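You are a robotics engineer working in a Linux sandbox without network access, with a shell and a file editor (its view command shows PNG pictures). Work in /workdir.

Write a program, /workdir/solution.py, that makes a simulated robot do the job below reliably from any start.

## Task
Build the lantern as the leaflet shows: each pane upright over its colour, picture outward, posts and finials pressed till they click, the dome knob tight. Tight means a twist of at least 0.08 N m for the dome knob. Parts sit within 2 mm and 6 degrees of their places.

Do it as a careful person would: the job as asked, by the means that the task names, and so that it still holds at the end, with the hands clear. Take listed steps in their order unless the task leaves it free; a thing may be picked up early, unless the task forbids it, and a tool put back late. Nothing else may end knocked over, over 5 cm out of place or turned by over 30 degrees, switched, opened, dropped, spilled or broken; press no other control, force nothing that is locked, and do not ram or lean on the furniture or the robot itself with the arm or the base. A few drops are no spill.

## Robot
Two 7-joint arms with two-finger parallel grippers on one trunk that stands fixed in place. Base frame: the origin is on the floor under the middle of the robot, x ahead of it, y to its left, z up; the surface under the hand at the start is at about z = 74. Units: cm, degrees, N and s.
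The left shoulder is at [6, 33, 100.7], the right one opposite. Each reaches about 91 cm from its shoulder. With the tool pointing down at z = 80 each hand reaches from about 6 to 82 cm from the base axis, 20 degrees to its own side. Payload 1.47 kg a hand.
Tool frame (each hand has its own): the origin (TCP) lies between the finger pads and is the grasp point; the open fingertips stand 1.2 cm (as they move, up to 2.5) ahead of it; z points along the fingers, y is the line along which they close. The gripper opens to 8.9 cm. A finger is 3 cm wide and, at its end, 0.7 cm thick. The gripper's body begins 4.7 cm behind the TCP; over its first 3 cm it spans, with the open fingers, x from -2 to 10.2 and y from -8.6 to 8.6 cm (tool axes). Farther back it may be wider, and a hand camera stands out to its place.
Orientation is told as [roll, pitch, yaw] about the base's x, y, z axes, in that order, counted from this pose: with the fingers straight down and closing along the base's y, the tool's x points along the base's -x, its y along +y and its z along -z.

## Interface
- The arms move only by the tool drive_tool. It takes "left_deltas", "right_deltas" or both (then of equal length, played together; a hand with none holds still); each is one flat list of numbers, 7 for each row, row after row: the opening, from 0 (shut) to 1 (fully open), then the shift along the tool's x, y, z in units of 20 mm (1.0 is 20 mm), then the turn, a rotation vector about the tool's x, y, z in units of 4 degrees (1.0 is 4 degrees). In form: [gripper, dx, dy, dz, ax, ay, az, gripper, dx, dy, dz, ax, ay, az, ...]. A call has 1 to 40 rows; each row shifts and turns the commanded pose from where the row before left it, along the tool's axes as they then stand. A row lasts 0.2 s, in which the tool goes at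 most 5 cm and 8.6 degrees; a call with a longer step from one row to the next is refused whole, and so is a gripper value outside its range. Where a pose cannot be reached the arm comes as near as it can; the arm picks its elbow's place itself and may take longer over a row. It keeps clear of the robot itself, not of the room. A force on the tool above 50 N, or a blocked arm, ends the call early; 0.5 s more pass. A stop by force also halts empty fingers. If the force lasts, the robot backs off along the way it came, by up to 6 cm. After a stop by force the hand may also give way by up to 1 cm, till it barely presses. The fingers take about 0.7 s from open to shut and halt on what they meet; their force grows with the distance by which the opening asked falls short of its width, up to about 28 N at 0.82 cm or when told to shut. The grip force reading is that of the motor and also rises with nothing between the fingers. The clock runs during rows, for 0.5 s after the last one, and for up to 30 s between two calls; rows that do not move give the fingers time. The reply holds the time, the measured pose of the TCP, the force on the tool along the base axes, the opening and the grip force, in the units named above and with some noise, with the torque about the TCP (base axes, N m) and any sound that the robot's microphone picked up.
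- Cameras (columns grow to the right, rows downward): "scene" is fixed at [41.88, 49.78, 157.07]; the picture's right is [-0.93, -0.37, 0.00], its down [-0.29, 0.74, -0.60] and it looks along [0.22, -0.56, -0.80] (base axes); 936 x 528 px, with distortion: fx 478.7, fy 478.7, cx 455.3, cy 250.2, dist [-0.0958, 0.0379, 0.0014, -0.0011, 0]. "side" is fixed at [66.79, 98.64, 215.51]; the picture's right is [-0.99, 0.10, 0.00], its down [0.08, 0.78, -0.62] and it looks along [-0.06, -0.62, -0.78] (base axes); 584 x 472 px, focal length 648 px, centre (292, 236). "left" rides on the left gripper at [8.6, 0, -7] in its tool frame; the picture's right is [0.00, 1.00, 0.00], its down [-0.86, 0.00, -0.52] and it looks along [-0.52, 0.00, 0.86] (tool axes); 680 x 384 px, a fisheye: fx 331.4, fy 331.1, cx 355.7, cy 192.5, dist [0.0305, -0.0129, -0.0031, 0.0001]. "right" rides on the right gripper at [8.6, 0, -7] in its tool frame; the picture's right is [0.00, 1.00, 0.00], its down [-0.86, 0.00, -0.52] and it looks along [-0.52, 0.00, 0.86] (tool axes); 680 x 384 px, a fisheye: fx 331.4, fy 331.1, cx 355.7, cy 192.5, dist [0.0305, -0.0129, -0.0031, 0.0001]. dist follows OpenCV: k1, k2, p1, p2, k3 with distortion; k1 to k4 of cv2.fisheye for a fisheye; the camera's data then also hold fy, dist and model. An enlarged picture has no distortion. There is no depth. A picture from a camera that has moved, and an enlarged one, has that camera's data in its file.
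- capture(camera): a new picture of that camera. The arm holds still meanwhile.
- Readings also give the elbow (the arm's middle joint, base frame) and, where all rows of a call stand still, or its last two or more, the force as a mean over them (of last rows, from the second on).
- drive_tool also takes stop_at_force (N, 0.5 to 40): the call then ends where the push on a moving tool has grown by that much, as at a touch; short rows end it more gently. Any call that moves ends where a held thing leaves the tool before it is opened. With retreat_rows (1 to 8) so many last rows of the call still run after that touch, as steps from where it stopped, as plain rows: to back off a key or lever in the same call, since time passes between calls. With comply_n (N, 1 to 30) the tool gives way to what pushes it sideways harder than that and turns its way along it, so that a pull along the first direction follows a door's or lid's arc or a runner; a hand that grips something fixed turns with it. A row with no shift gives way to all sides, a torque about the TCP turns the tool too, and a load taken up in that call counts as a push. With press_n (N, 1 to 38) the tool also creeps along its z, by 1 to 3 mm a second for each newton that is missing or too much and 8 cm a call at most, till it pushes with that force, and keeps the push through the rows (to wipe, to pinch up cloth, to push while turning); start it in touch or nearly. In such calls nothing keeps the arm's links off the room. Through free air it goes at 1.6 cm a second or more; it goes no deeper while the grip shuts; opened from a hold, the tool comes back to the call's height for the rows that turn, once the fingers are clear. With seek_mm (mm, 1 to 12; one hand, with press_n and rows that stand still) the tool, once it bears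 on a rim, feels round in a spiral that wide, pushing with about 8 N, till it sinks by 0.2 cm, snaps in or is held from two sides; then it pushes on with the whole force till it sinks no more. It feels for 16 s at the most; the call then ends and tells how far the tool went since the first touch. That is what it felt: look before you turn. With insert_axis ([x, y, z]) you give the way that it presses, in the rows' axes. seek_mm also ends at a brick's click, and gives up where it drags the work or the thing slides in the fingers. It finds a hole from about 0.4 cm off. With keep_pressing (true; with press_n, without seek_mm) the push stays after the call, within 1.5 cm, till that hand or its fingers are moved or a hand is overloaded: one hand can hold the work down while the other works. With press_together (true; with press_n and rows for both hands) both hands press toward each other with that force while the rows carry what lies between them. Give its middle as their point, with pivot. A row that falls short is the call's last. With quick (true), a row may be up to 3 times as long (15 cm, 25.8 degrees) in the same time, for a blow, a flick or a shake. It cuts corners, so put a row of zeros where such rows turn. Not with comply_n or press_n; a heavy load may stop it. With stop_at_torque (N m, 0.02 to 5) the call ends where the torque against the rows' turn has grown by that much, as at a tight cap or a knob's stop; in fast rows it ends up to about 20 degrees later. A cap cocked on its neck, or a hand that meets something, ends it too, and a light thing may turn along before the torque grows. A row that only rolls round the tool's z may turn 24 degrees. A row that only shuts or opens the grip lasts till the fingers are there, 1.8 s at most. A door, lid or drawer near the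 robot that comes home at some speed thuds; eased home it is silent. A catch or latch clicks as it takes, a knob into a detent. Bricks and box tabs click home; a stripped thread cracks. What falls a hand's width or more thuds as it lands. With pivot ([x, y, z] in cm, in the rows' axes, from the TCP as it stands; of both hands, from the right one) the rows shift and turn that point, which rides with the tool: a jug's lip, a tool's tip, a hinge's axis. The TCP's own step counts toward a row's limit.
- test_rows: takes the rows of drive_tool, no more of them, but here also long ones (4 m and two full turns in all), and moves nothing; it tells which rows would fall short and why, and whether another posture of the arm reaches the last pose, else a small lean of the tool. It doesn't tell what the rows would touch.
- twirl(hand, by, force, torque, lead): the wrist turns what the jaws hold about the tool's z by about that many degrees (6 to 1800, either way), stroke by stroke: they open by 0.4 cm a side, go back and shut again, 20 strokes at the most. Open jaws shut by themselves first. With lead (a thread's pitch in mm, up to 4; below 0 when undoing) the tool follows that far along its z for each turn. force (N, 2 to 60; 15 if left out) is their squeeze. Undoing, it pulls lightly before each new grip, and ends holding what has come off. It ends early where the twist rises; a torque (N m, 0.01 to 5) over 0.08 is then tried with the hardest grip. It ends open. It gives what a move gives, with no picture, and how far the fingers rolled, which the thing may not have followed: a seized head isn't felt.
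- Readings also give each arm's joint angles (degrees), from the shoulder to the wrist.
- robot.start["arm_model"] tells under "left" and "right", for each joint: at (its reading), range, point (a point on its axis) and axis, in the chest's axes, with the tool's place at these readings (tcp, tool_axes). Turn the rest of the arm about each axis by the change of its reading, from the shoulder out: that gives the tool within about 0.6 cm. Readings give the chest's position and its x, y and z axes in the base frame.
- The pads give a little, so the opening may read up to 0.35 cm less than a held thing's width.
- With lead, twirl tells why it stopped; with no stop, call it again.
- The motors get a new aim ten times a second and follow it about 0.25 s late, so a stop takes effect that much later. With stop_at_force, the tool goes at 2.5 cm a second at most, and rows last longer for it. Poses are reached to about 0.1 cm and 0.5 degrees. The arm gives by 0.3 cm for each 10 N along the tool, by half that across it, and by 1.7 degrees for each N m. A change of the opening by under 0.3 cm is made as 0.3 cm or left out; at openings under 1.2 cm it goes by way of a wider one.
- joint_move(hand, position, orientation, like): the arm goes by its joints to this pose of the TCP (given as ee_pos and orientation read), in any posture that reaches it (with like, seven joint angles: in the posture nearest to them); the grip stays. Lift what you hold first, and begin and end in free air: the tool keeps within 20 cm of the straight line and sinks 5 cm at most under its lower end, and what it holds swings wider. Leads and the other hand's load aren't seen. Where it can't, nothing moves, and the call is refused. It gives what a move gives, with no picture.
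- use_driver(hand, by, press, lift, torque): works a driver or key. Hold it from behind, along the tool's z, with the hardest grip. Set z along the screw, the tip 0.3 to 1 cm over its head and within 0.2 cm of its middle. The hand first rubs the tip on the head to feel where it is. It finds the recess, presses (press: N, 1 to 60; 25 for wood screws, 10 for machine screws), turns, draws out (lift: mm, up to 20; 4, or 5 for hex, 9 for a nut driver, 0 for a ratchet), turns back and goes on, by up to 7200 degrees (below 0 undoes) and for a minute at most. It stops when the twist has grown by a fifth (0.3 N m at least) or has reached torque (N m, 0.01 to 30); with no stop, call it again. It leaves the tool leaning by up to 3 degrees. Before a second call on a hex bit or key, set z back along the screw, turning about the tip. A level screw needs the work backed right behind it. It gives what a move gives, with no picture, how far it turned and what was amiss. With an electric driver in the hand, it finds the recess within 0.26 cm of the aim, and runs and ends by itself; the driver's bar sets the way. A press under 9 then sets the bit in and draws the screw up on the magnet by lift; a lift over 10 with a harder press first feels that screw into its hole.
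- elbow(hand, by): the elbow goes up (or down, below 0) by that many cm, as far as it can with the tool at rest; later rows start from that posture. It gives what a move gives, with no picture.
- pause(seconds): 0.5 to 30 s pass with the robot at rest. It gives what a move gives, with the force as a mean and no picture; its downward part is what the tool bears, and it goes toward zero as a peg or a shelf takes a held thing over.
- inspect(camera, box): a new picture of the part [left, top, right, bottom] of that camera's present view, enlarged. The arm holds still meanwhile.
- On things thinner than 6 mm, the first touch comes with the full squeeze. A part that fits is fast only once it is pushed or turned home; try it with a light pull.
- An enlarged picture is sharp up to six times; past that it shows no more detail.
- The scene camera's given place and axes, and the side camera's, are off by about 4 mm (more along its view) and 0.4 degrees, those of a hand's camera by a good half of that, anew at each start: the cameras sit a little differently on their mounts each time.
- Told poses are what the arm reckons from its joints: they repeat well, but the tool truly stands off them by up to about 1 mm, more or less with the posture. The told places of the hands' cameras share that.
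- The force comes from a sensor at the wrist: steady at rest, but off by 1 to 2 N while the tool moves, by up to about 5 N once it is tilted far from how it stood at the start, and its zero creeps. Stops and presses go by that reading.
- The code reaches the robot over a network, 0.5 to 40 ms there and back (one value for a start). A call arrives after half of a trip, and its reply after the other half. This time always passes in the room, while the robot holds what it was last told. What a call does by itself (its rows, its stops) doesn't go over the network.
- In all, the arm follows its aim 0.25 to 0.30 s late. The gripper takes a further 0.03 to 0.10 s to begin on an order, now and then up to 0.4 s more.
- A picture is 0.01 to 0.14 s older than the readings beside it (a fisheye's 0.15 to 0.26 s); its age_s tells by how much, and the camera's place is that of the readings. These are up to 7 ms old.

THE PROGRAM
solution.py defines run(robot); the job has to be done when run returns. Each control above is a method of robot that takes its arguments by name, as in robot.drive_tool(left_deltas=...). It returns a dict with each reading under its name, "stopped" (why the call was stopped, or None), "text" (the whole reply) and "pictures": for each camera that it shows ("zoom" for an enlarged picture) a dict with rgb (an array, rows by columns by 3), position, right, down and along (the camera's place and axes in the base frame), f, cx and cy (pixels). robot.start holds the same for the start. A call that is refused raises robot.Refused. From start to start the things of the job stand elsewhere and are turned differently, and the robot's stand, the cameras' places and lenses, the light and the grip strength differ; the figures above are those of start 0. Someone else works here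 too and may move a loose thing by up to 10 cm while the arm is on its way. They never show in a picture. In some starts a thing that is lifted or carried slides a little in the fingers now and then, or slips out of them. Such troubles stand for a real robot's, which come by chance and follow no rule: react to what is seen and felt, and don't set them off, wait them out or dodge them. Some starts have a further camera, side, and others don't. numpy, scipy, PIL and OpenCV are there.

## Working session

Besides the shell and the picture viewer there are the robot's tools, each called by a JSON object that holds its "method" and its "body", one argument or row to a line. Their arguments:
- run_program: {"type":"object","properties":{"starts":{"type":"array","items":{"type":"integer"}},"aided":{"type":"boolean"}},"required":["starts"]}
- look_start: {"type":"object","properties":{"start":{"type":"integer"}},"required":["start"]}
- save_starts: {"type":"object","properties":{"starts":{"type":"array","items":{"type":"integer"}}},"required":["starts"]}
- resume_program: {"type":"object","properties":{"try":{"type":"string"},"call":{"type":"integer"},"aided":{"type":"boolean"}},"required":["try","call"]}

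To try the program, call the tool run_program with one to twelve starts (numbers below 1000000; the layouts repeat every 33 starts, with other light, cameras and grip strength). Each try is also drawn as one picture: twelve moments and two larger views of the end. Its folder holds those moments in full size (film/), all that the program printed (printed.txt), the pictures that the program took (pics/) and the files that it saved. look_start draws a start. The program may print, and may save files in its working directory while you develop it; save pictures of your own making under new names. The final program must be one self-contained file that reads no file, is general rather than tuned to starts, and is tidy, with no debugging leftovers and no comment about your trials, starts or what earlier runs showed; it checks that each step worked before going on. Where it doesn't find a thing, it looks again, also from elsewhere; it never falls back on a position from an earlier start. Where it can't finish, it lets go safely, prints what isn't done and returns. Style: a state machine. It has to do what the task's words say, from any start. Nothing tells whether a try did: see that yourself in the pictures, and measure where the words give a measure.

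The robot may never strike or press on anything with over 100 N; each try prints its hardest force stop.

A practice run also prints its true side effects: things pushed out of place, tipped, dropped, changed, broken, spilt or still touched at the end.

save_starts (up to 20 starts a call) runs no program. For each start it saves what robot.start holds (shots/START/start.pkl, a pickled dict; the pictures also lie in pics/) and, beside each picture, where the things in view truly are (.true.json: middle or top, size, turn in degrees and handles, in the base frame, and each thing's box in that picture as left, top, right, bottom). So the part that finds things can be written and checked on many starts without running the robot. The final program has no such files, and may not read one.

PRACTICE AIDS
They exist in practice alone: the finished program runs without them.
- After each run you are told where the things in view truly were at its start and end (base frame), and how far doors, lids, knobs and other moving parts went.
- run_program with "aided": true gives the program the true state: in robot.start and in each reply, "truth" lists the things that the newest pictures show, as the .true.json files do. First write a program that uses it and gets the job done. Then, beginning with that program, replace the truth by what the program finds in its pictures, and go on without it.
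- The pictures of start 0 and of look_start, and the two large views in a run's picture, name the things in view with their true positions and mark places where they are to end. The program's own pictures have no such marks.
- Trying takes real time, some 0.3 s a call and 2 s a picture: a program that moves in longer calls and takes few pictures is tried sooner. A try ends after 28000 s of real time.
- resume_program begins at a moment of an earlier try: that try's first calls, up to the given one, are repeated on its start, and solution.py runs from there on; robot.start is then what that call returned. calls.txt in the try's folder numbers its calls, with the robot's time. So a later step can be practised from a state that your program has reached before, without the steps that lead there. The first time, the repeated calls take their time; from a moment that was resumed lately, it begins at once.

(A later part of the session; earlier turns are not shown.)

```bash
cd /workdir/dev; cat src/45_search.py src/50_bench.py
```

```text
# ---------------------------------------------------------------------------------------------
# Searching the table
# ---------------------------------------------------------------------------------------------

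@dataclass
class Stance:
    """One way in which a thing rests on the table, and how it is found.

    The probes lie around the place where it rests, and are tried at each of the turns. Starts are
    the poses over that place from which the fit sets out, each with the spreads of a shift and a
    turn in the thing's axes.
    """

    probes: list
    turns: range
    starts: list


def inside_outside(tint, half_x, half_y, z, margin=0.7):
    return [(tint, sign, along_sides(rectangle(half_x - sign * margin, half_y - sign * margin, z), 5))
            for sign in (1, -1)]


def small_part_stance(shape):
    """Upright, or lying with any heading."""
    radius, length = shape.width / 2, shape.profile[-1][0]
    lying = frame(spin(Y * 90), (-0.4 * length, 0, radius))
    return Stance([("gold", 1, circle(0.6 * radius, 1.1 * radius, 8)),
                   ("gold", -1, circle(2.3 * radius, 1.1 * radius, 12))], range(1),
                  [(np.eye(4), (0.3, 0.3, 0.3, 1, 1, 0)),
                   *((turned(degrees) @ lying, (0.3, 0.3, 0.3, 12, 12, 0)) for degrees in ANY_TURN)])


def rack_stance(half_x, half_y):
    """On the mat."""
    (_, _, inside), (_, _, outside) = inside_outside("wood", half_x, half_y, 1.0)
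    return Stance([("wood", 0.5, inside), ("mat", -1.5, inside), ("mat", 1, outside)],
                  range(0, 180, 4), LEVEL)


ANY_TURN = range(0, 360, 30)
LEVEL = [(np.eye(4), (0.3, 0.3, 0.02, 0.2, 0.2, 2.5))]
IN_SLOT = (0.15, 0.5, 0.02, 0.3, 2, 1.5)
ASKEW = (0.3, 0.3, 0.3, 4, 4, 4)
STANCES = {
    MAT.name: [Stance(inside_outside("mat", 16.0, 33.5, MAT_THICKNESS), range(-12, 13, 2),
                      [(np.eye(4), (0.5, 0.5, 0, 0, 0, 1))])],
    BASE.name: [Stance([(tint, 0.25, apply(turned(side), [(5.5, y, 2.0) for y in (-3, -1, 1, 3)]))
                        for tint, side in SIDES.items()], range(0, 360, 5), LEVEL)],
    ROOF.name: [Stance(inside_outside("red", 6.1, 6.1, 1.4), range(0, 90, 5), LEVEL)],
    POST.name: [Stance([("gold", 1, [(0, 0, z) for z in (3, 5, 7, 9, 11)]),
                        ("gold", -0.7, circle(1.9, 11, 8)), ("gold", -0.3, [(0, 0, 14)])], range(1),
                       [(turned(degrees, Z * 1.5), (0.3, 0.3, 0.02, 0.7, 0.7, 10))
                        for degrees in (0, 30, 60)])],
    PANE.name: [],
    POST_RACK.name: [rack_stance(2.4, 10.4)],
    PANE_RACK.name: [rack_stance(2.6, 10.8)],
    LEAFLET.name: [Stance([("white", sign, [(sign * x, y, 0) for x in (0.5, 1.5) for y in range(-23, 24, 2)])
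                           for sign in (1, -1)], range(-40, 41, 2), LEVEL)],
    TEA_LIGHT.name: [Stance([("white", 1, circle(1.3, 2.0, 8)), ("white", -1, circle(3.0, 2.0, 12))],
                            range(1), [(np.eye(4), (0.4, 0.4, 0.4, 8, 8, 0))])],
    KNOB.name: [small_part_stance(KNOB)],
    FINIAL.name: [small_part_stance(FINIAL)],
}


def best_fit(thing, starts, views, blockers):
    """Fits the thing from each of the starts, a pose and its spreads, and keeps the best fit."""
    if not thing.shape.edges:
        thing.pose = starts[0][0]
        return 1.0
    for rounds in (1, 3):
        fits = []
        for thing.pose, sigma in starts:
            pivot = frame(thing.pose[:3, :3], thing.middle)
            support = refine([thing], views, blockers, pivot, sigma, rounds=rounds)
            fits.append((support, thing.pose, sigma))
        fits.sort(key=lambda fit: -fit[0])
        starts = [fit[1:] for fit in fits[:3]]
    support, thing.pose, _ = fits[0]
    return support


def read_picture(pane, views, blockers):
    """Turns the pane's pose the way round that its picture shows, and tells the hue of its border.
    In doubt, the pane has its top up and is as it was."""
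    readings = []
    for pose, unchanged in zip(pane.pose @ FLIPS, (0.1, 0, 0, 0)):
        clearness, hue = unchanged + 0.15 * pose[2, 2], np.zeros(3)
        for view in views:
            facing = max(0.0, unit(view.eye - pane.middle) @ pose[:3, 0])
            border, field = (view.hues(apply(pose, points), blockers)
                             for points in (PANE_BORDER, PANE_FIELD))
            if len(border) > 2 and len(field) > 1:
                bold = [ramp(np.linalg.norm(hues, axis=1), 0.05, 0.1).mean() for hues in (border, field)]
                clearness += facing * (bold[0] - bold[1] - 0.15)
                hue += facing * border.mean(0)
        readings.append((clearness, hue, pose))
    _, hue, pane.pose = max(readings, key=lambda reading: reading[0])
    return hue


def read_roof(roof, chart):
    """Turns the roof's pose over if what seems to be its underside has the top's yellow diamonds."""
    diamonds = apply(roof.pose, circle(4.66, 0.8, 4))
    if chart.trusting().evidence("yellow", diamonds[None], -roof.pose[:3, 2]).mean() > 0.1:
        roof.pose = roof.pose @ frame(spin(X * 180), Z * 2.2)


class Chart:
    """The table from above, as several views show it. A thing that is covered hides what is lower
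    than it, and in a search for a tint that it has itself, also what is in front of it."""

    CELL = 0.25
    SKY = 1e3

    def __init__(self, views, low=(20, -60), high=(95, 60)):
        self.views = views
        x, y = np.meshgrid(*(np.arange(a, b, self.CELL) for a, b in zip(low, high)), indexing="ij")
        self.points = np.stack([x, y, np.zeros_like(x)], -1)
        self.floors, self.labels = [], []
        for view in views:
            camera = view.picture
            rows, columns = np.indices(camera["rgb"].shape[:2])
            rim = np.hypot(columns - camera["cx"], rows - camera["cy"]) > 1.03 * camera["f"]
            hand = view.painted(grown(np.concatenate([view.fingers, view.load]), 0.15)) > 0
            self.floors.append(np.float32(self.SKY) * (rim | hand))
            self.labels.append(np.zeros_like(rows))

    def cover(self, thing):
        for view, floor, label in zip(self.views, self.floors, self.labels):
            patch = view.painted(grown(thing.boxes, 0.2))
            label[patch > floor] = label.max() + 1
            np.maximum(floor, patch, out=floor)

    def trusting(self):
        """The same chart, in which a covered thing hides only what is lower than it."""
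        chart = copy.copy(self)
        chart.labels = [np.zeros_like(label) for label in self.labels]
        return chart

    def glimpses(self):
        """The chart as each of its views alone shows it."""
        for view, floor, label in zip(self.views, self.floors, self.labels):
            chart = copy.copy(self)
            chart.views, chart.floors, chart.labels = [view], [floor], [label]
            yield chart

    def evidence(self, tint, points, normals=None):
        """For each point of a grid, the share of the views that show the tint there. With normals,
        only the views count that they are facing."""
        seen, count = 0.0, 0.4
        for view, floor, label in zip(self.views, self.floors, self.labels):
            alike = np.bincount(label.ravel(), view.map(tint).ravel() - 0.25) > 0
            floor = np.where(alike[label] & (label > 0), np.float32(self.SKY), floor)
            pixels = view.pixels(points)
            valid = view.shows(pixels, 0) & (points[..., 2] > sample(floor, pixels) - 0.3)
            if normals is not None:
                valid = valid * ramp((unit(view.eye - points) * normals).sum(-1), 0.1, 0.4)
            seen, count = seen + valid * sample(view.map(tint), pixels), count + valid
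        return (seen / count).astype(np.float32)

    def peaks(self, scores, apart):
        """The cells with the best scores, each so many cm from the ones before."""
        while scores.max() > 0.15:
            cell = np.unravel_index(np.argmax(scores), scores.shape)
            yield cell
            cv2.circle(scores, (int(cell[1]), int(cell[0])), int(apart / self.CELL), -1, -1)

    def places(self, stance, near=None):
        """The poses at which the probes agree with the views, the best first."""
        pad = int(40 / self.CELL)
        rows, columns = self.points.shape[:2]
        layers = {(tint, point[2]) for tint, _, points in stance.probes for point in points}
        layers = {(tint, z): np.pad(self.evidence(tint, self.points + Z * z), pad) for tint, z in layers}
        best, turns = np.full((2, rows, columns), -1.0, np.float32)
        for degrees in stance.turns:
            score = np.zeros((rows, columns), np.float32)
            for tint, weight, points in stance.probes:
                cells = np.round(apply(turned(degrees), points) / self.CELL).astype(int) + pad
                score += weight / len(points) * sum(layers[tint, point[2]][i:i + rows, j:j + columns]
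                                                    for point, (i, j, _) in zip(points, cells))
            score = cv2.GaussianBlur(score, (0, 0), 1.0)
            turns[score > best] = degrees
            best = np.maximum(best, score)
        if near is not None:
            best[np.linalg.norm(self.points[..., :2] - near[:2], axis=-1) > 16] = -1
        return (turned(turns[cell], self.points[cell]) for cell in self.peaks(best, 3))

    def clues(self, shape, look, near):
        """Points, at any height up to the lantern's, that stand out by the look's first tint."""
        rises, layers = np.array([0.5, 1.2, 3.0, 5.0, 8.0, 12.2, 13.5]), []
        blur = 0.5 * np.median(shape.boxes[0].diagonal()[:3]) / self.CELL
        for rise in rises:
            layer = self.evidence(look.probes[0][0], self.points + Z * rise)
            layers.append(cv2.GaussianBlur(layer, (0, 0), blur)
                          - 0.7 * cv2.GaussianBlur(layer, (0, 0), 3 * blur))
        scores = np.max(layers, 0) * (1.5 - 0.015 * np.linalg.norm(self.points - near, axis=-1))
        return (self.points[cell] + Z * rises[np.argmax(layers, 0)[cell]]
                for cell in self.peaks(scores.astype(np.float32), 5))

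    def hunt(self, shape, look, clue):
        """Starts for the fit of a part that lies anyhow at the clue. Random poses are bred till the
        views agree with the look; the turned poses that do nearly as well are starts too."""
        def scores(turns, middles):
            turns, total = turns.as_matrix(), 0.0
            normals = None if look.facing is None else (turns @ look.facing)[:, None]
            for tint, weight, points in look.probes:
                points = (points - shape.middle) @ turns.swapaxes(1, 2) + middles[:, None]
                buried = (points[..., 2] < lowest) & (weight > 0)
                total = total + weight * (self.evidence(tint, points, normals) - buried).mean(1)
            return total

        dice, lowest = np.random.default_rng(0), self.points[..., 2].min() - 0.1
        size = np.linalg.norm(look.probes[0][2] - shape.middle, axis=1).max()
        turns, middles = Rotation.random(4000, dice), clue + 0.4 * size * dice.normal(size=(4000, 3))
        for spread in (*np.geomspace(0.3, 0.02, 12), 0.0):
            parents = np.repeat(np.argsort(-scores(turns, middles))[:40], 20)
            changes = spread * dice.normal(size=(len(parents), 6)) * dice.random((len(parents), 1))
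            turns = Rotation.from_rotvec(2 * changes[:, 3:]) * turns[parents]
            middles = middles[parents] + size * changes[:, :3]
        turns = turns[0] * Rotation.create_group("O")
        twins = scores(turns, middles[:1])
        return [(frame(turn, middles[0] - turn @ shape.middle), (0.3, 0.3, 0.3, *[25 / size] * 2, 12))
                for turn in turns[twins > twins.max() - 0.15].as_matrix()]


# ---------------------------------------------------------------------------------------------
# What is known of the things on the table
# ---------------------------------------------------------------------------------------------

TABLE_HEIGHT = 74.0
GOOD_FIT = 0.3  # the share of an outline that has to lie on edges of the pictures
FAINT_FIT = 0.22  # that share for a part in the shade of the fingers
FAIR_FIT = 0.42  # that share for a thing whose place is open
SURE_FIT = 0.6  # the share at which a search need not go on


def boxes_of(things):
    return np.concatenate([NO_BOXES, *(thing.boxes for thing in things)])


def levelled(pose, height):
    """The pose set upright at this height."""
    return frame(spin(arc(pose[:3, 2], Z)) @ pose[:3, :3], (*pose[:2, 3], height))


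def settled(pose):
    """The nearest rotation that has one side flat on the ground."""
    rotation = pose[:3, :3]
    up = max((*rotation.T, *-rotation.T), key=lambda axis: axis[2])
    return spin(arc(up, Z)) @ rotation


def resting(shape, rotation, spot):
    """The pose in which a part with this rotation touches the ground, its middle over the spot."""
    if shape.profile:
        up, aside = rotation[2, 2], norm(rotation[2, :2])
        lowest = min(z * up - radius * aside for z, radius in shape.profile)
    else:
        lowest = heights(frame(rotation) @ shape.boxes)[0]
    return frame(rotation, spot - Z * lowest - flat(rotation @ shape.middle))


def is_at(part, pose, shift, turn):
    """Whether the part is within so many cm and degrees of the pose."""
    error = inv(pose) @ part.pose
    twist = angle(error[:3, 2], Z) if part.shape.profile else norm(spin_of(error[:3, :3]))
    return twist < turn and norm(part.middle - apply(pose, part.shape.middle)) < shift


class Bench:
    """The things on the table. A thing whose place is not known has no pose."""

    def __init__(self):
        self.table = Thing(TABLE, turned(0, Z * TABLE_HEIGHT))
        self.mat, self.leaflet = Thing(MAT), Thing(LEAFLET)
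        self.base, self.roof = Thing(BASE, seat=np.eye(4)), Thing(ROOF)
        self.tea_light, self.knob = Thing(TEA_LIGHT), Thing(KNOB)
        self.posts = [Thing(POST) for _ in range(4)]
        self.finials = [Thing(FINIAL) for _ in range(4)]
        self.panes = {colour: Thing(PANE, colour=colour) for colour in PANE_HUES}
        self.racks = [Thing(POST_RACK), Thing(PANE_RACK), Thing(PANE_RACK)]
        panes = list(self.panes.values())
        self.steps = [[self.tea_light], self.posts, panes[:2], panes[2:], [self.roof], self.finials,
                      [self.knob]]
        self.things = [self.base, self.roof, *self.posts, self.leaflet, *self.racks, *panes,
                       self.tea_light, self.knob, *self.finials]

    @property
    def mat_top(self):
        return self.table.pose[2, 3] + MAT_THICKNESS

    @property
    def supports(self):
        """The boxes of the table and the mat."""
        return boxes_of(thing for thing in (self.table, self.mat) if thing.pose is not None)

    @property
    def host(self):
        """The part of the lantern that the next parts go onto."""
        return self.base if self.roof.seat is None else self.roof

    @property
    def members(self):
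        return [thing for thing in self.things if thing.seat is not None]

    @property
    def step(self):
        """The parts that are left of the leaflet's next step."""
        left = ([part for part in step if part.seat is None] for step in self.steps)
        return next(filter(None, left), [])

    @property
    def finished(self):
        """The room that the finished lantern will take."""
        return Thing(LANTERN, self.base.pose)

    def known(self, *without):
        return [thing for thing in self.things if thing.pose is not None and thing not in without]

    def blockers(self, *without):
        """The boxes of what may hide a thing from a camera."""
        return boxes_of(self.known(self.leaflet, *without))

    def scene(self, part):
        """The corners of the part and of what it goes onto."""
        return np.concatenate([self.host.corners, part.corners])

    def ceiling(self, things):
        """A height that none of the things comes up to but the leaflet, wherever they stand."""
        if self.mat.pose is None:
            return TABLE_HEIGHT + 30
        tops = [heights(thing.boxes)[1] for thing in things if thing is not self.leaflet]
        return max(self.mat_top + 11.5, *tops)

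    def set_height(self, mat_top):
        rise = Z * (mat_top - self.mat_top)
        self.table.pose, self.mat.pose = moved(self.table.pose, rise), moved(self.mat.pose, rise)

    def ground(self, points):
        """The height of the mat or the table under the points."""
        on_mat = (np.abs(apply(np.linalg.inv(self.mat.boxes[0]), points)[..., :2]) < 1).all(-1)
        return self.table.pose[2, 3] + MAT_THICKNESS * on_mat

    def seat_pose(self, seat):
        return self.host.pose @ inv(self.host.seat) @ seat

    def free_seats(self, part):
        """For each place that the part may go to, the farthest first, its seats there."""
        corners = [apply(quarter, (CORNER, CORNER, 0)) for quarter in QUARTERS]
        corners.sort(key=lambda corner: -apply(self.base.pose, corner) @ (1, 0.1, 0))
        if part in self.posts:
            places, turns = [corner + Z * 2.0 for corner in corners], SIDES.values()
        elif part in self.finials:
            places, turns = [corner + Z * 12.6 for corner in corners], ANY_TURN
        elif part is self.roof:
            places, turns = [Z * 11.2], SIDES.values()
        elif part in (self.tea_light, self.knob):
            places, turns = [Z * (15.8 if part is self.knob else 1.0)], ANY_TURN
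        else:
            side = SIDES[part.colour]
            places, turns = [CORNER * level(side) + Z * 2.0], [side]
        return [[turned(turn, place) for turn in turns] for place in places
                if all(norm(member.seat[:3, 3] - place) > 0.5 for member in self.members)]

    def free_spots(self, part):
        """Places on the mat with room around them, also beside the finished lantern. Each has a
        cost, which is low near the lantern's front and high near the mat's edge."""
        obstacles = np.concatenate([boxes_of(self.known(part)), grown(self.finished.boxes, 3.4)])
        room, spots = column(1.4, 1.4, 0.0, 3.0)[None], []
        for x, y in itertools.product(np.arange(-13, 14, 2), np.arange(-30, 31, 2.5)):
            spot = apply(self.mat.pose, (x, y, MAT_THICKNESS))
            if clearance(turned(0, spot) @ room, obstacles) > 1.9:
                spots.append((0.06 * norm(flat(spot - self.base.middle + 12 * X))
                              + 0.3 * max(abs(x) - 8, abs(y) - 24, 0), spot))
        return spots

    def slots(self, pane):
        """Poses in the racks at which the pane would not meet another one."""
        others = boxes_of(other for other in self.known(pane) if other.shape is PANE)
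        poses = [rack.pose @ turned(turn, (0, y, 0.6)) for rack in self.racks[1:]
                 if rack.pose is not None for y in np.linspace(-5.4, 5.4, 10) for turn in (0, 180)]
        return [pose for pose in poses if clearance(grown(pose @ PANE.boxes, 0.6), others) > 0]

    def is_racked(self, part):
        racks = boxes_of(rack for rack in self.racks if rack.pose is not None)
        return not part.fallen and clearance(part.boxes, racks) < 0.3

    def move_lantern(self, host_pose):
        self.host.pose = host_pose
        for member in self.members:
            member.pose = self.seat_pose(member.seat)

    def fit_lantern(self, views, enough=GOOD_FIT):
        """Corrects the lantern's pose by views of it. Tells whether they show it there."""
        host = self.host
        before = host.pose
        self.move_lantern(levelled(before, self.mat_top + host.seat[2, 3]))
        guides = [host] + [post for post in self.posts if post.seat is not None and host is self.base]
        sigma = (0.3, 0.3, 0.15, 0.4, 0.4, 1.5)
        found = refine(guides, views, self.blockers(*guides), host.pose, sigma) > enough
        self.move_lantern(host.pose if found else before)
        return found

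    def align(self, own, other):
        """Finds the lantern in one view and moves the other to agree. Gives those that show it."""
        if not self.fit_lantern([own]):
            if not self.fit_lantern([other], FAIR_FIT):
                raise Trouble("the lantern is not where it was")
            return [other]
        host = self.host.pose
        if not self.fit_lantern([other]):
            return [own]
        other.tool = host @ inv(self.host.pose) @ other.tool
        self.move_lantern(host)
        return [own, other]

    def fit_loose(self, thing, views, enough=FAIR_FIT):
        """Corrects a loose thing's pose by views of it. Tells whether it is still in its place."""
        before, pivot, fits = thing.pose, turned(0, thing.middle), []
        lean = 2.5 if thing.fallen or thing.shape in (PANE, TEA_LIGHT) else 0.7
        for share in (0.5, 1.0):
            thing.pose = before
            sigma = share * np.array((0.35, 0.35, 0.05, lean, lean, 6))
            support = refine([thing], views, self.blockers(thing), pivot, sigma)
            fits.append((support - 0.06 * (share - 0.5), thing.pose))
        support, thing.pose = max(fits, key=lambda fit: fit[0])
        self.tidy(thing)
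        return (support > enough and is_at(thing, before, 1.0, 20)
                and angle(thing.pose[:3, 0], before[:3, 0]) < 20)

    def fit_held(self, hand, views):
        """Finds how the part sits in the hand's fingers."""
        part, fits = hand.part, []
        pivot = backed(hand.pose, 1.0 - fingertip(hand.width))
        for slide in (1.0, 3.0, 6.0):
            part.pose = hand.pose @ hand.hold
            sigma = (0.3 * slide, 0.12, 0.4 * slide, 0.7, 3.0 * slide, 0.7)
            support = refine([part], views, self.blockers(part), pivot, sigma)
            fits.append((support - 0.02 * slide, part.pose))
        support, part.pose = max(fits, key=lambda fit: fit[0])
        if support < FAINT_FIT:
            raise Trouble(f"the {part.shape.name} is not to be made out in the fingers")
        if part.shape is PANE:
            read_picture(part, views, self.blockers(part))
        hand.hold = inv(hand.pose) @ part.pose

    def sits(self, part, seat, height, view):
        """Whether the view shows the part so high over this seat."""
        self.fit_lantern([view])
        expected = moved(self.seat_pose(seat), Z * height)
        seen = Thing(part.shape, expected)
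        support = refine([seen], [view], self.blockers(part), frame(expected[:3, :3], seen.middle),
                         (0.15, 0.15, 0.15, 1.5, 1.5, 1.5))
        return support > GOOD_FIT and is_at(seen, expected, 0.35, 5)

    def tidy(self, thing):
        """Sets a thing flat on the ground if it nearly is. A round thing that lies gets its x axis
        turned down, one that stands gets it turned ahead."""
        shape, axis = thing.shape, thing.pose[:3, 2]
        if shape.profile:
            rotation = axes(np.cross(Z, axis), axis) if thing.lies else spin(arc(Z, axis))
            thing.pose = frame(rotation, thing.pose[:3, 3])
        if shape.looks and not (shape.profile and thing.lies):
            for height in (self.table.pose[2, 3], self.mat_top):
                pose = resting(shape, settled(thing.pose), flat(thing.middle) + Z * height)
                if is_at(thing, pose, 0.4, 8 if shape.profile else 2.5):
                    thing.pose = pose

    def is_possible(self, part):
        """Whether the part can be where it seems to be: on something, and not in another part."""
        others = self.known(part)
        solids = [other for other in others if other.shape.looks or other is self.base]
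        bodies = np.array([other.boxes[0] for other in solids])
        core = part.boxes[:1] @ frame(0.7 * np.eye(3))
        return (clearance(part.boxes, boxes_of([self.table, self.mat, *others])) < 0.7
                and clearance(core, bodies) > (-1.0 if part is self.tea_light else 0.0))

    def guesses(self, thing, chart, near):
        """For each place where the thing may be, the starts of a fit; the likeliest place first."""
        shape = thing.shape
        if thing.pose is not None and shape.looks:
            yield [(thing.pose, ASKEW)]
        if shape is PANE and self.slots(thing):
            yield [(pose, IN_SLOT) for pose in self.slots(thing)]
        for stance in STANCES[shape.name]:
            for place in itertools.islice(chart.places(stance, near), 3):
                yield [(place @ start, sigma) for start, sigma in stance.starts]
        if thing in self.step:
            yield [(self.seat_pose(seats[0]), ASKEW) for seats in self.free_seats(thing)]
        charts = [(chart, 4), (chart.trusting(), 2), *((one, 2) for one in chart.glimpses())]
        for (one, count), look in itertools.product(charts, shape.looks):
            if thing.seat is None and look.colour in (None, thing.colour):
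                for clue in itertools.islice(one.clues(shape, look, self.base.middle), count):
                    yield one.hunt(shape, look, clue)

    def find(self, thing, chart, enough=FAIR_FIT, near=None):
        """Looks for the thing in the chart till a fit is good enough, and takes the best one."""
        ground = self.table.pose[2, 3] if thing is self.mat else self.ground(chart.points)
        chart.points[..., 2] = ground + (0.0 if thing.seat is None else thing.seat[2, 3])
        best, pose = FAIR_FIT, thing.pose
        for starts in self.guesses(thing, chart, near):
            support = best_fit(thing, starts, chart.views, self.blockers(thing))
            if thing is self.roof:
                read_roof(thing, chart)
            self.tidy(thing)
            loose = thing.shape.looks and thing.seat is None
            if support > best and (not loose or self.is_possible(thing)):
                best, pose = support + 0.03, thing.pose
            if best > enough:
                break
        thing.pose = pose
        return best > FAIR_FIT

    def find_lantern(self, chart):
        """Looks for the lantern, first where it was. Tells whether it was found."""
        host, before = self.host, self.host.pose
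        if before is not None and self.fit_lantern(chart.views, SURE_FIT):
            return True
        for member in self.members:
            member.pose = None
        found = self.find(host, chart, SURE_FIT)
        if found and host is self.roof:
            host.pose = min((host.pose @ quarter for quarter in QUARTERS),
                            key=lambda pose: angle(pose[:3, 0], before[:3, 0]))
        if found or before is not None:
            self.move_lantern(levelled(host.pose if found else before, self.mat_top + host.seat[2, 3]))
        return found or before is not None and self.fit_lantern(chart.views, FAIR_FIT)

    def find_bearings(self, chart):
        """Looks for the mat and the lantern. Tells whether both were seen, not just remembered."""
        seen = self.find(self.mat, chart) and self.find_lantern(chart)
        if self.base.pose is None:
            raise Trouble("the mat or the base is not to be seen")
        return seen

    def survey(self, views):
        """Finds every thing in views of the whole table. Tells which were not found."""
        chart = Chart(views)
        unseen = [] if self.find_bearings(chart) else [self.host]
        known = self.known(self.leaflet, *self.members)
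        for thing in known:
            if not self.fit_loose(thing, views) or thing.shape.looks and not self.is_possible(thing):
                thing.pose = None
        for thing in self.known():
            chart.cover(thing)
        for thing in self.things:
            near = self.mat.middle + 25 * X if thing is self.leaflet else None
            if thing is self.racks[0] and not known and self.posts[0].pose is not None:
                near = self.posts[0].middle
            if thing.pose is None and self.find(thing, chart, SURE_FIT if known else FAIR_FIT, near):
                chart.cover(thing)
        self.tell_panes_apart(views)
        return unseen + [thing for thing in self.things if thing.pose is None]

    def tell_panes_apart(self, views):
        """Deals the poses of the loose panes out to the colours that their pictures have."""
        loose = {colour: pane for colour, pane in self.panes.items() if pane.seat is None}
        hues = [np.zeros(3) if pane.pose is None else read_picture(pane, views, self.blockers(pane))
                for pane in loose.values()]
        order = max(itertools.permutations(loose), key=lambda colours: sum(
            hue @ PANE_HUES[colour] for hue, colour in zip(hues, colours)))
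        for colour, pose in zip(order, [pane.pose for pane in loose.values()]):
            loose[colour].pose = pose

    def find_again(self, part, views):
        """Looks for a part near its last place in close views of that place."""
        last = part.middle
        chart = Chart(views, last[:2] - 9, last[:2] + 9)
        for other in self.known(part):
            chart.cover(other)
        if len(views) < 2 or not self.find(part, chart, SURE_FIT + 0.15):
            part.pose = None
            raise Trouble(f"the {part.shape.name} is not where it was")
        if part.shape is PANE:
            read_picture(part, views, self.blockers(part))
```

```bash
cd /workdir/dev; cat src/65_plan.py
```

```text
# ---------------------------------------------------------------------------------------------
# Choosing how to grip a part and where to put it
# ---------------------------------------------------------------------------------------------

APPROACH = 6.0  # how far back from its grip a hand looks at a part
HOVER = 3.5  # how far over the lantern a part is first measured in the fingers
STANDING_LEAN = 69  # the lean of the tool that sets a part on its foot


@dataclass
class Handling:
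    """How a kind of part is gripped and joined."""

    waist: float  # the height on the part at which the pads hold it
    floor: float  # the height on the part down to which the fingertips may go
    turns: range  # the headings that the tool may have on it
    enter: float  # its height over its seat when it meets the lantern
    proof: float  # its height over its seat when it has surely gone in
    rest: float  # its height over its seat when it is let go
    fastened: bool = False  # whether it is pressed or screwed home after that


HANDLING = {
    TEA_LIGHT.name: Handling(1.7, 0.75, ANY_TURN, 1.0, 0.65, 0.4),
    POST.name: Handling(8.2, 6.3, range(0, 360, 90), 0.9, 0.45, 0.1, True),
    PANE.name: Handling(8.2, 6.3, range(90, 360, 180), 10.0, 9.2, 0.0),
    ROOF.name: Handling(4.3, 3.35, ANY_TURN, 0.8, 0.35, 0.0),
    FINIAL.name: Handling(1.2, 0.3, ANY_TURN, 0.8, 0.45, 0.2, True),
    KNOB.name: Handling(1.4, 0.6, ANY_TURN, 1.0, 0.75, 0.6, True),
}


@dataclass
class Grasp:
    """A way to hold a part: its pose in the tool frame, and the fingers' gap on it and around it."""

    hold: np.ndarray
    width: float
    opening: float
    cost: float
    flush: bool = False  # whether the fingertips have to be right on the ground
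    least: float = np.inf  # the gap that is left if the part turns as the fingers close


class Aim(Enum):
    JOIN = auto()
    SET_DOWN = auto()
    OFFER = auto()
    PUSH = auto()


@dataclass
class Job:
    """One part to be taken to a goal by one hand: to a seat, to a place on the mat or in a rack,
    to where the other hand takes it over, or along the mat into the open."""

    hand: Hand
    part: Thing
    grasp: Grasp
    aim: Aim
    goal: np.ndarray
    seat: np.ndarray
    way: list = ()  # the poses that lead the empty hand to the part

    @property
    def heights(self):
        """How high over its goal the part is at the end, and when it arrives."""
        how = HANDLING[self.part.shape.name]
        return {Aim.JOIN: (how.rest, how.enter + HOVER),
                Aim.SET_DOWN: (0.0, HOVER + 1.0)}.get(self.aim, (0.0, 0.0))

    def tool(self, height):
        """The tool's pose with the part so high over its goal."""
        return moved(self.goal, Z * height) @ inv(self.grasp.hold)


def hold_at(rotation, point, contact):
    """The hold in which the tool has this rotation on the part, whose point is at the contact."""
    return frame(rotation.T, contact) @ turned(0, -point)


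def top_grasps(shape, leans=(0, -10, 10, -20, 20, -30, 30, -40, 40)):
    """Grasps from above on an upright part."""
    how = HANDLING[shape.name]
    for turn, lean, offset in itertools.product(how.turns, leans, (0.0, 0.7)):
        cos, sin, _ = level(abs(lean))
        depth = (how.waist - how.floor - (1.5 - offset) * sin) / cos
        if depth > 0.4 and (lean or not offset):
            contact = (-np.sign(lean) * offset, 0, fingertip(shape.width) - depth)
            yield Grasp(hold_at(aimed(turn, lean), Z * how.waist, contact), shape.width,
                        shape.width + 1.6, 0.12 * abs(lean) + 0.5 * (lean > 0) + offset)


def pressing_grasps(shape):
    """Ways to set the shut fingertips on a part's top."""
    for turn, lean in itertools.product(ANY_TURN, (0, -10, 10, -20, 20, -30, 30)):
        contact = (-np.sign(lean) * 1.0, 0.35, fingertip(0.0))
        yield Grasp(hold_at(aimed(turn, lean), Z * heights(shape.boxes)[1], contact), 0.0, 0.0,
                    0.2 * abs(lean))


def side_grasps(shape, turns, tilts, offsets):
    """Grasps on a round part that lies with its x axis down. The fingers close across it or, by
    the turn, more or less along it. A tilt is a roll about the tool's x and a slant about its y."""
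    rim = np.array([(0, side * radius, z) for z, radius in shape.profile for side in (-1, 1)]
                   + [Z * heights(shape.boxes)[1]])
    for turn, (roll, slant), offset, play in itertools.product(turns, tilts, offsets, (1.4, 0.7)):
        square = aimed(180, 90) @ spin(Z * turn)
        width = np.ptp(rim @ square[:, 1])
        ends = [rim[along > along.max() - 0.03].mean(0) for along in np.outer((1, -1), rim @ square[:, 1])]
        rotation = square @ spin(X * roll) @ spin(Y * -slant)
        down, skew = rotation[0], abs((ends[0] - ends[1]) @ square[:, 0])
        corner = 1.5 * abs(down[0]) - offset * down[0] + (width + play + 1.4) / 2 * abs(down[1])
        deepest = (shape.width / 2 - 0.12 - corner) / down[2]
        for depth in {deepest, min(deepest, 0.35), min(deepest, 0.2)}:
            if depth > 0.19 and abs(offset) + skew / 2 < 1.35:
                hold = hold_at(rotation, np.mean(ends, 0), (offset, 0, fingertip(width) - depth))
                cost = (0.05 * (abs(roll) + abs(slant)) + 0.5 * abs(offset) + 1.2 / depth - 0.7 * play
                        + 1.5 * (turn % 180 > 0) + 2 * skew)
                yield Grasp(hold, width, width + play, cost, least=shape.width)


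@functools.cache
def standing_grasps(shape):
    """The grasps on a lying round part that can set it on its foot."""
    tilts = [(0, 0), (0, 10), (0, 20), (-10, 0), (10, 0)]
    return [grasp for grasp in side_grasps(shape, [0], tilts, [-0.6]) if grasp.cost < 5.0]


def flank_grasp(turn, lean, waist, width, beyond, play, cost):
    """A grasp across a part's axis, with a corner of the fingertips so far beyond that axis."""
    cos, sin, _ = level(lean).round(6)
    depth = (beyond - 0.8 * abs(cos)) / abs(sin)
    contact = (0.7 * np.sign(cos * sin), 0, fingertip(width) - depth)
    return Grasp(hold_at(aimed(turn, lean), Z * waist, contact), width, width + play, cost,
                 beyond < 0.1)


def fallen_post_grasps():
    for turn, side, lean, waist, beyond, play in itertools.product(
            SIDES.values(), (1, -1), range(50, 131, 20), (9.2, 8.0, 6.5, 4.5, 2.5, 0.9),
            (0.65, 0.35), (1.6, 0.8)):
        cost = 5.9 + 0.02 * abs(lean - 70) + 0.3 * abs(8.0 - waist) - 2 * beyond - play
        yield flank_grasp(turn, side * lean, waist, POST.width, beyond, play, cost)


def fallen_pane_grasps():
    """Grasps from edge to edge, and by the faces from any side."""
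    for turn, lean, waist, beyond in itertools.product(
            (0, 180), (90, -90, 65, -65, 115, -115), np.linspace(1.5, 8.4, 5), (0.9, 0.45, 0.05)):
        cost = 3.9 + 0.3 * abs(waist - 4.95) + 0.01 * abs(abs(lean) - 90) / beyond - beyond
        yield flank_grasp(turn, lean, waist, 8.5, beyond, FULL_OPENING - 8.5, cost)
    for turn, lean, inset in itertools.product((90, 270), range(0, 360, 20), (3.2, 1.6)):
        for point in pane_ring(inset)[::2]:
            hold = hold_at(aimed(turn, lean), point, Z * fingertip(PANE.width))
            if clearance(hold @ PANE.boxes, gripper(PANE.width)[SEEN_BOXES - 1:]) > 1.2:
                yield Grasp(hold, PANE.width, PANE.width + 1.6, 4.2 - 0.7 * inset)


@functools.cache
def grasps_on(shape, fallen):
    """The ways to grip a part that is upright or one that is not."""
    if shape.profile and fallen:
        tilts = [(-10, 0), (10, 0), *((0, slant) for slant in range(-60, 61, 15))]
        return list(side_grasps(shape, range(0, 360, 15), tilts, (0.0, -1.0, 1.0)))
    more = {POST: fallen_post_grasps, PANE: fallen_pane_grasps}.get(shape)
    return [*top_grasps(shape), *(more() if more and fallen else ())]


def grasps_of(part):
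    """The ways to grip a part as it stands or lies, but not from below."""
    grasps = grasps_on(part.shape, part.lies if part.shape.profile else part.fallen)
    return [grasp for grasp in grasps if part.pose[2, :3] @ grasp.hold[2, :3] < 0.1]


def pushing_grasps(part, turn, ground):
    """Ways to set the shut fingertips on the ground behind a part that is to go to this heading,
    or on the raised half of a pane that leans."""
    way, foot, shut = level(turn), flat(part.middle) + Z * ground, gripper(0.0)
    foot = next(spot for spot in foot - np.outer(np.arange(1.5, 15, 0.25), way)
                if clearance(turned(turn, spot) @ column(0.7, 1.5, 0, 15)[None], part.boxes) > 0.4)
    leans = (0, -12, 12, -21, 21, -30, 30)
    for side, aside, lean in itertools.product(SIDES.values(), (0, -1, 1), leans):
        narrow, raised = side % 180 == 0, 0.1 + 1.5 * level(abs(lean))[1]
        tip = apply(turned(turn, foot), (-0.8 * narrow, aside, raised))
        tool = backed(frame(aimed(turn + side, lean), tip), fingertip(0.0))
        if clearance(tool @ shut, part.boxes) > 0.1 > clearance(moved(tool, way) @ shut, part.boxes):
            yield Grasp(inv(tool) @ part.pose, 0.0, 0.0, 0.05 * abs(lean) + abs(aside) + narrow)
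    if part.shape is PANE and part.middle[2] > ground + 0.6:
        rise = part.pose[:3, :3] @ unit(part.pose[2, :3] * (0, 1, 1))
        for side, lean, far in itertools.product(ANY_TURN, (0, -15, 15, -30, 30), (0.5, 2.5)):
            tip = part.middle + far * rise + Z * 1.0
            tool = backed(frame(aimed(side, lean), tip), fingertip(0.0))
            yield Grasp(inv(tool) @ part.pose, 0.0, 0.0, 0.05 * abs(lean) + 3.5 - far)


class Planner:
    """Finds grasps and goals that the arms reach and that leave the gripper room."""

    def __init__(self, pilot, bench):
        self.pilot, self.bench = pilot, bench
        self.doubt = 0.0
        self.dice = np.random.default_rng(0)

    def effort(self, hand, tool, rise):
        """How awkward it is to work at this pose. After failures, doubt varies the choice."""
        apart = norm(apply(tool, -20 * Z) - self.pilot.perch(self.pilot.other(hand))[0])
        return (hand.chain.effort(tool, backed(tool, APPROACH), moved(tool, Z * rise))
                + 6 * ramp(apart, 30, 16) + 0.4 * hand.parked + self.doubt * self.dice.random())

    def lift(self, part):
        """How far a part has to be lifted to come free."""
        if self.pilot.holder:
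            return 0.0
        others = boxes_of(self.bench.known(part))
        return next((rise for rise in np.arange(1.5, 16, 0.5)
                     if clearance(turned(0, Z * rise) @ part.boxes, others) > 0.6), 1.5)

    def has_room(self, grasp, tool, rise, obstacles, supports, margin):
        """Whether the open gripper can come and go, and the shut one rise, at this pose."""
        opened, shut = gripper(grasp.opening), gripper(grasp.width)
        if clearance(tool @ np.concatenate([opened, shut]), supports) < 0.08:
            return False
        boxes = [swept([backed(tool, back) for back in np.linspace(0, APPROACH, 4)], opened),
                 swept([moved(tool, Z * up) for up in np.linspace(0, rise, 3)], shut)]
        return clearance(np.concatenate(boxes), obstacles) > margin

    def grips(self, part, grasps, margin):
        """The hands and grasps with which the part is or can be gripped, the best first."""
        bench, holder, lift = self.bench, self.pilot.holder, self.lift(part)
        on_lantern = part.seat is not None or bool(part.middle[2] > bench.host.middle[2]
                                                   and clearance(part.boxes, bench.host.boxes) < 0.3)
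        supports = [bench.table, bench.mat] + [bench.host] * on_lantern
        obstacles, supports = boxes_of(bench.known(part, *supports)), boxes_of(supports)
        if holder:
            yield holder, Grasp(holder.hold, holder.width, min(holder.width + 1.4, FULL_OPENING), 0.0)
            obstacles = np.concatenate([obstacles, holder.pose @ holder.body])
        tools = [part.pose @ inv(grasp.hold) for grasp in grasps]
        options = [(grasp.cost + self.effort(hand, tool, lift), hand, grasp, tool)
                   for hand in self.pilot.hands if hand is not holder
                   for grasp, tool in zip(grasps, tools)]
        for hand, grasp, tool in easiest(options):
            if self.has_room(grasp, tool, lift, obstacles, supports, margin):
                yield hand, grasp

    def placings(self, hand, part, grasp, aim, goals, margin):
        """Jobs for those of the goals, each a cost, a pose and a seat, that the hand can get to."""
        bench, options = self.bench, []
        supports = [bench.table, bench.mat] + [bench.host] * (aim is Aim.JOIN)
        obstacles, supports = boxes_of(bench.known(part, *supports)), boxes_of(supports)
        loose = boxes_of(bench.known(part, *bench.members))
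        for cost, goal, seat in goals:
            job = Job(hand, part, grasp, aim, goal, seat)
            low, high = job.heights
            options.append((cost + self.effort(hand, job.tool(low), high - low), job, low, high))
        for job, low, high in easiest(options):
            if (self.has_room(grasp, job.tool(low), high - low, obstacles, supports, margin)
                    and (aim is not Aim.JOIN or clearance(job.goal @ part.shape.boxes, loose) > 0)):
                yield job

    def rehearse(self, job):
        """Finds ways for the job, and asks the robot whether the arm can go them."""
        hand, part, grasp, pilot = job.hand, job.part, job.grasp, self.pilot
        pilot.park(pilot.other(hand))
        grip, (low, high) = part.pose @ inv(grasp.hold), job.heights
        ways = [([], hand.joints)] if hand.part else pilot.routes(
            hand, hand.pose, hand.joints, [backed(grip, APPROACH), grip], gripper(grasp.opening),
            NO_BOXES, self.bench.known(), pilot.in_the_way(hand))
        for job.way, joints in ways:
            onward = pilot.routes(hand, moved(grip, Z * self.lift(part)), joints,
                                  [job.tool(high), job.tool(low)], gripper(grasp.width),
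                                  grasp.hold @ part.shape.boxes, self.bench.known(part))
            for way, _ in [([], joints)] if job.aim is Aim.PUSH else itertools.islice(onward, 3):
                poses = thinned(job.way, 16) + leeway(grip)
                if not pilot.other(hand).part:
                    poses += thinned(way, 16) + leeway(job.tool(low))
                if hand.can_follow(poses):
                    return True
        return False

    def plan(self, part, aim, grasps, goals, patience=None):
        """The best job that takes the part to one of goals(hand, grasp), or None. A part that is
        held changes hands only to be built in."""
        grasps = [] if self.pilot.holder and aim is not Aim.JOIN else list(grasps)
        for margin in (0.8, 0.25 / (1 + 2 * self.doubt)):
            for hand, grasp in itertools.islice(self.grips(part, grasps, margin), patience):
                jobs = self.placings(hand, part, grasp, aim, goals(hand, grasp), margin)
                for job in itertools.islice(jobs, 2):
                    if self.rehearse(job):
                        return job
        return None

    def joining(self, part):
        """A job that builds the part in, best so that both cameras see it well, from two sides."""
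        def goals(hand, grasp):
            for seat in seats:
                pose = self.bench.seat_pose(seat)
                over = moved(pose, Z * (HANDLING[part.shape.name].enter + 1.2))
                eye = apply(over @ inv(grasp.hold), LENS[:3, 3])
                alike = abs(unit(flat(eye - pose[:3, 3])) @ unit((26, 40 * hand.side, 0)))
                yield alike + 3 * hidden(eye, over[None, :3, 3], blockers)[0], pose, seat

        if part.shape.profile and part.lies and not self.pilot.holder:
            return None
        blockers = self.bench.blockers(part)
        for seats in self.bench.free_seats(part):
            job = self.plan(part, Aim.JOIN, grasps_of(part), goals)
            if job:
                return job
        return None

    def standing_up(self, part):
        """A job that sets a round part that lies on its foot, with the tool nearly level."""
        def goals(hand, grasp):
            for turn in (90, 105, 120, 135, 150):
                rotation = aimed(turn * hand.side, STANDING_LEAN) @ grasp.hold[:3, :3]
                yield from ((cost + 0.02 * abs(turn - 110), resting(part.shape, rotation, spot), None)
                            for cost, spot in spots if angle(rotation[:, 2], Z) < 26)

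        if not (part.shape.profile and (part.lies or self.pilot.holder)):
            return None
        spots = self.bench.free_spots(part)
        return self.plan(part, Aim.SET_DOWN, standing_grasps(part.shape), goals, 8)

    def offering(self, part):
        """A job that holds a fallen part out for the other hand to take it from above. That should
        be the hand that is nearer to the lantern."""
        def goals(hand, grasp):
            taker, body = self.pilot.other(hand), inv(grasp.hold) @ gripper(grasp.width)
            takes = [inv(take.hold) for take in top_grasps(part.shape, [0]) if hand is giver
                     and clearance(inv(take.hold) @ gripper(take.opening), body) > 0.8]
            for middle, tilt, turn in itertools.product(middles if takes else (), (0, 25, 50), ANY_TURN):
                rotation = spin(X * tilt * hand.side) @ spin(Z * turn)
                pose = frame(rotation, middle - rotation @ part.shape.middle)
                pointing = flat(rotation @ grasp.hold[2, :3])
                if not is_at(part, pose, 4.0, 30):
                    yield (min(self.effort(taker, pose @ take, 0.0) for take in takes) + 0.02 * tilt
                           + 0.05 * angle(pointing, Y * taker.side) + 0.1 * middle[2]), pose, None

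        bench = self.bench
        if not (part.fallen or self.pilot.holder):
            return None
        room, obstacles = box((-6, -6, -8), (6, 6, 6))[None], boxes_of(bench.known(part))
        middles = [middle for middle in np.array(list(itertools.product((38, 45), (-7, 0, 7), (13, 17, 22))))
                   + Z * bench.mat_top if clearance(turned(0, middle) @ room, obstacles) > 0]
        seat = bench.seat_pose(bench.free_seats(part)[-1][0])[:3, 3]
        for giver in sorted(self.pilot.hands, key=lambda hand: -norm(hand.chain.shoulder - seat)):
            job = self.plan(part, Aim.OFFER, grasps_of(part), goals)
            if job:
                return job
        return None

    def moving(self, part):
        """A job that takes a part to where both hands reach it and have room. It is laid down flat
        or else as it was picked up."""
        bench, shape = self.bench, part.shape
        obstacles, spots = boxes_of(bench.known(part)), bench.free_spots(part)
        goals = [(0.1 * pose[0, 3] - 10, pose, None) for pose in bench.slots(part) if shape is PANE]
        for rotation, extra in ((settled(part.pose), 0.0), (part.pose[:3, :3], 0.4)):
            for (cost, spot), turn in itertools.product(spots, range(0, 360, 60)):
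                pose = resting(shape, spin(Z * turn) @ rotation, spot + Z * extra)
                if ((shape is not PANE or abs(rotation[2, 0]) > 0.7)
                        and clearance(pose @ shape.boxes, obstacles) > 1.0):
                    laid = Thing(shape, pose)
                    bench.tidy(laid)
                    goals.append((cost + 8 * extra + 6 * self.hemmed_in(part, laid), pose, None))
        wanted = grown(boxes_of(other for other in bench.known(part) if other in bench.step), 3.0)
        goals = [(cost, pose, seat) for cost, pose, seat in goals
                 if self.pilot.holder or gap(pose, part.pose) > 3
                 and (part in bench.step or clearance(pose @ shape.boxes, wanted) > 2.9)]
        return self.plan(part, Aim.SET_DOWN, grasps_of(part), lambda hand, grasp: goals, 8)

    def pushing(self, part, anywhere=False):
        """A job that pushes a part that cannot be gripped, to where it has room or to anywhere."""
        bench, shape, options = self.bench, part.shape, []
        things = boxes_of(bench.known(part))
        obstacles = np.concatenate([things, bench.mat.boxes])
        contact = min(0.0, clearance(part.boxes, obstacles)) - 0.1 - 0.1 * self.doubt
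        inland = np.maximum(np.abs(part.middle - bench.mat.middle), (13, 33.5, 0))
        ground, rotation = max(bench.ground(part.middle), heights(part.boxes)[0]), settled(part.pose)
        for turn in range(0, 360, 15) if not self.pilot.holder else ():
            slant = abs(wrap(turn - heading(rotation[:, 1]), 90)) * (not shape.profile)
            for length in (2, 4, 6, 9, 12, 15, 18, 20, 22, 24):
                way = blend(part.pose, moved(part.pose, length * level(turn)), shift=1.0)
                spot = flat(apply(way[-1], shape.middle))
                if (clearance(swept(way, shape.boxes), obstacles) < contact
                        or (np.abs(spot - bench.mat.middle) > inland)[:2].any()):
                    break
                laid = Thing(shape, resting(shape, rotation, spot + Z * bench.ground(spot)))
                bench.tidy(laid)
                room = clearance(laid.boxes, things)
                if anywhere:
                    options.append((self.dice.random() + (room < 0), turn, way))
                elif room > 0 and not self.hemmed_in(part, laid):
                    options.append((0.1 * (length + spot[0]) - room + 0.05 * slant, turn, way))
                    if room > 2.9:
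                        break
        for turn, way in easiest(options):
            grasps = (grasp for grasp in pushing_grasps(part, turn, ground)
                      if clearance(swept(way, inv(grasp.hold) @ gripper(0.0)), things) > 0.3)
            job = self.plan(part, Aim.PUSH, grasps, lambda hand, grasp: [(0.0, way[-1], None)], 2)
            if job:
                return job
        return None

    def next_job(self, part, fumbled):
        """The job that takes the part farthest toward its seat or, if that has gone wrong, the one
        that best leads to a new grip. A part whose turn has not come is only set out ready."""
        means = [self.joining, self.standing_up, self.offering, self.moving]
        if part not in self.bench.step:
            means = [self.standing_up, self.moving]
        elif fumbled:
            means.reverse()
        return next(filter(None, (plan(part) for plan in (*means, self.pushing))), None)

    def hemmed_in(self, part, laid):
        """Whether there would be no good grip on a part that is so laid. A round part has to have
        one beside the finished lantern."""
        bench, shape = self.bench, part.shape
        things = bench.known(part)
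        grasps = (grasp for grasp in grasps_on(shape, laid.fallen) if grasp.cost < 3.9)
        if shape.profile:
            things = [bench.finished, *bench.known(part, bench.roof, *bench.posts, *bench.panes.values())]
            grasps = standing_grasps(shape) if laid.lies else top_grasps(shape, (0, -10))
        obstacles = boxes_of(things)
        tools = ((grasp, laid.pose @ inv(grasp.hold)) for grasp in grasps
                 if laid.pose[2, :3] @ grasp.hold[2, :3] < -0.7)
        return not any(max(hand.chain.slack(tool) for hand in self.pilot.hands) > 4
                       and self.has_room(grasp, tool, 1.5, obstacles, bench.supports, 1.0)
                       for grasp, tool in tools)
```

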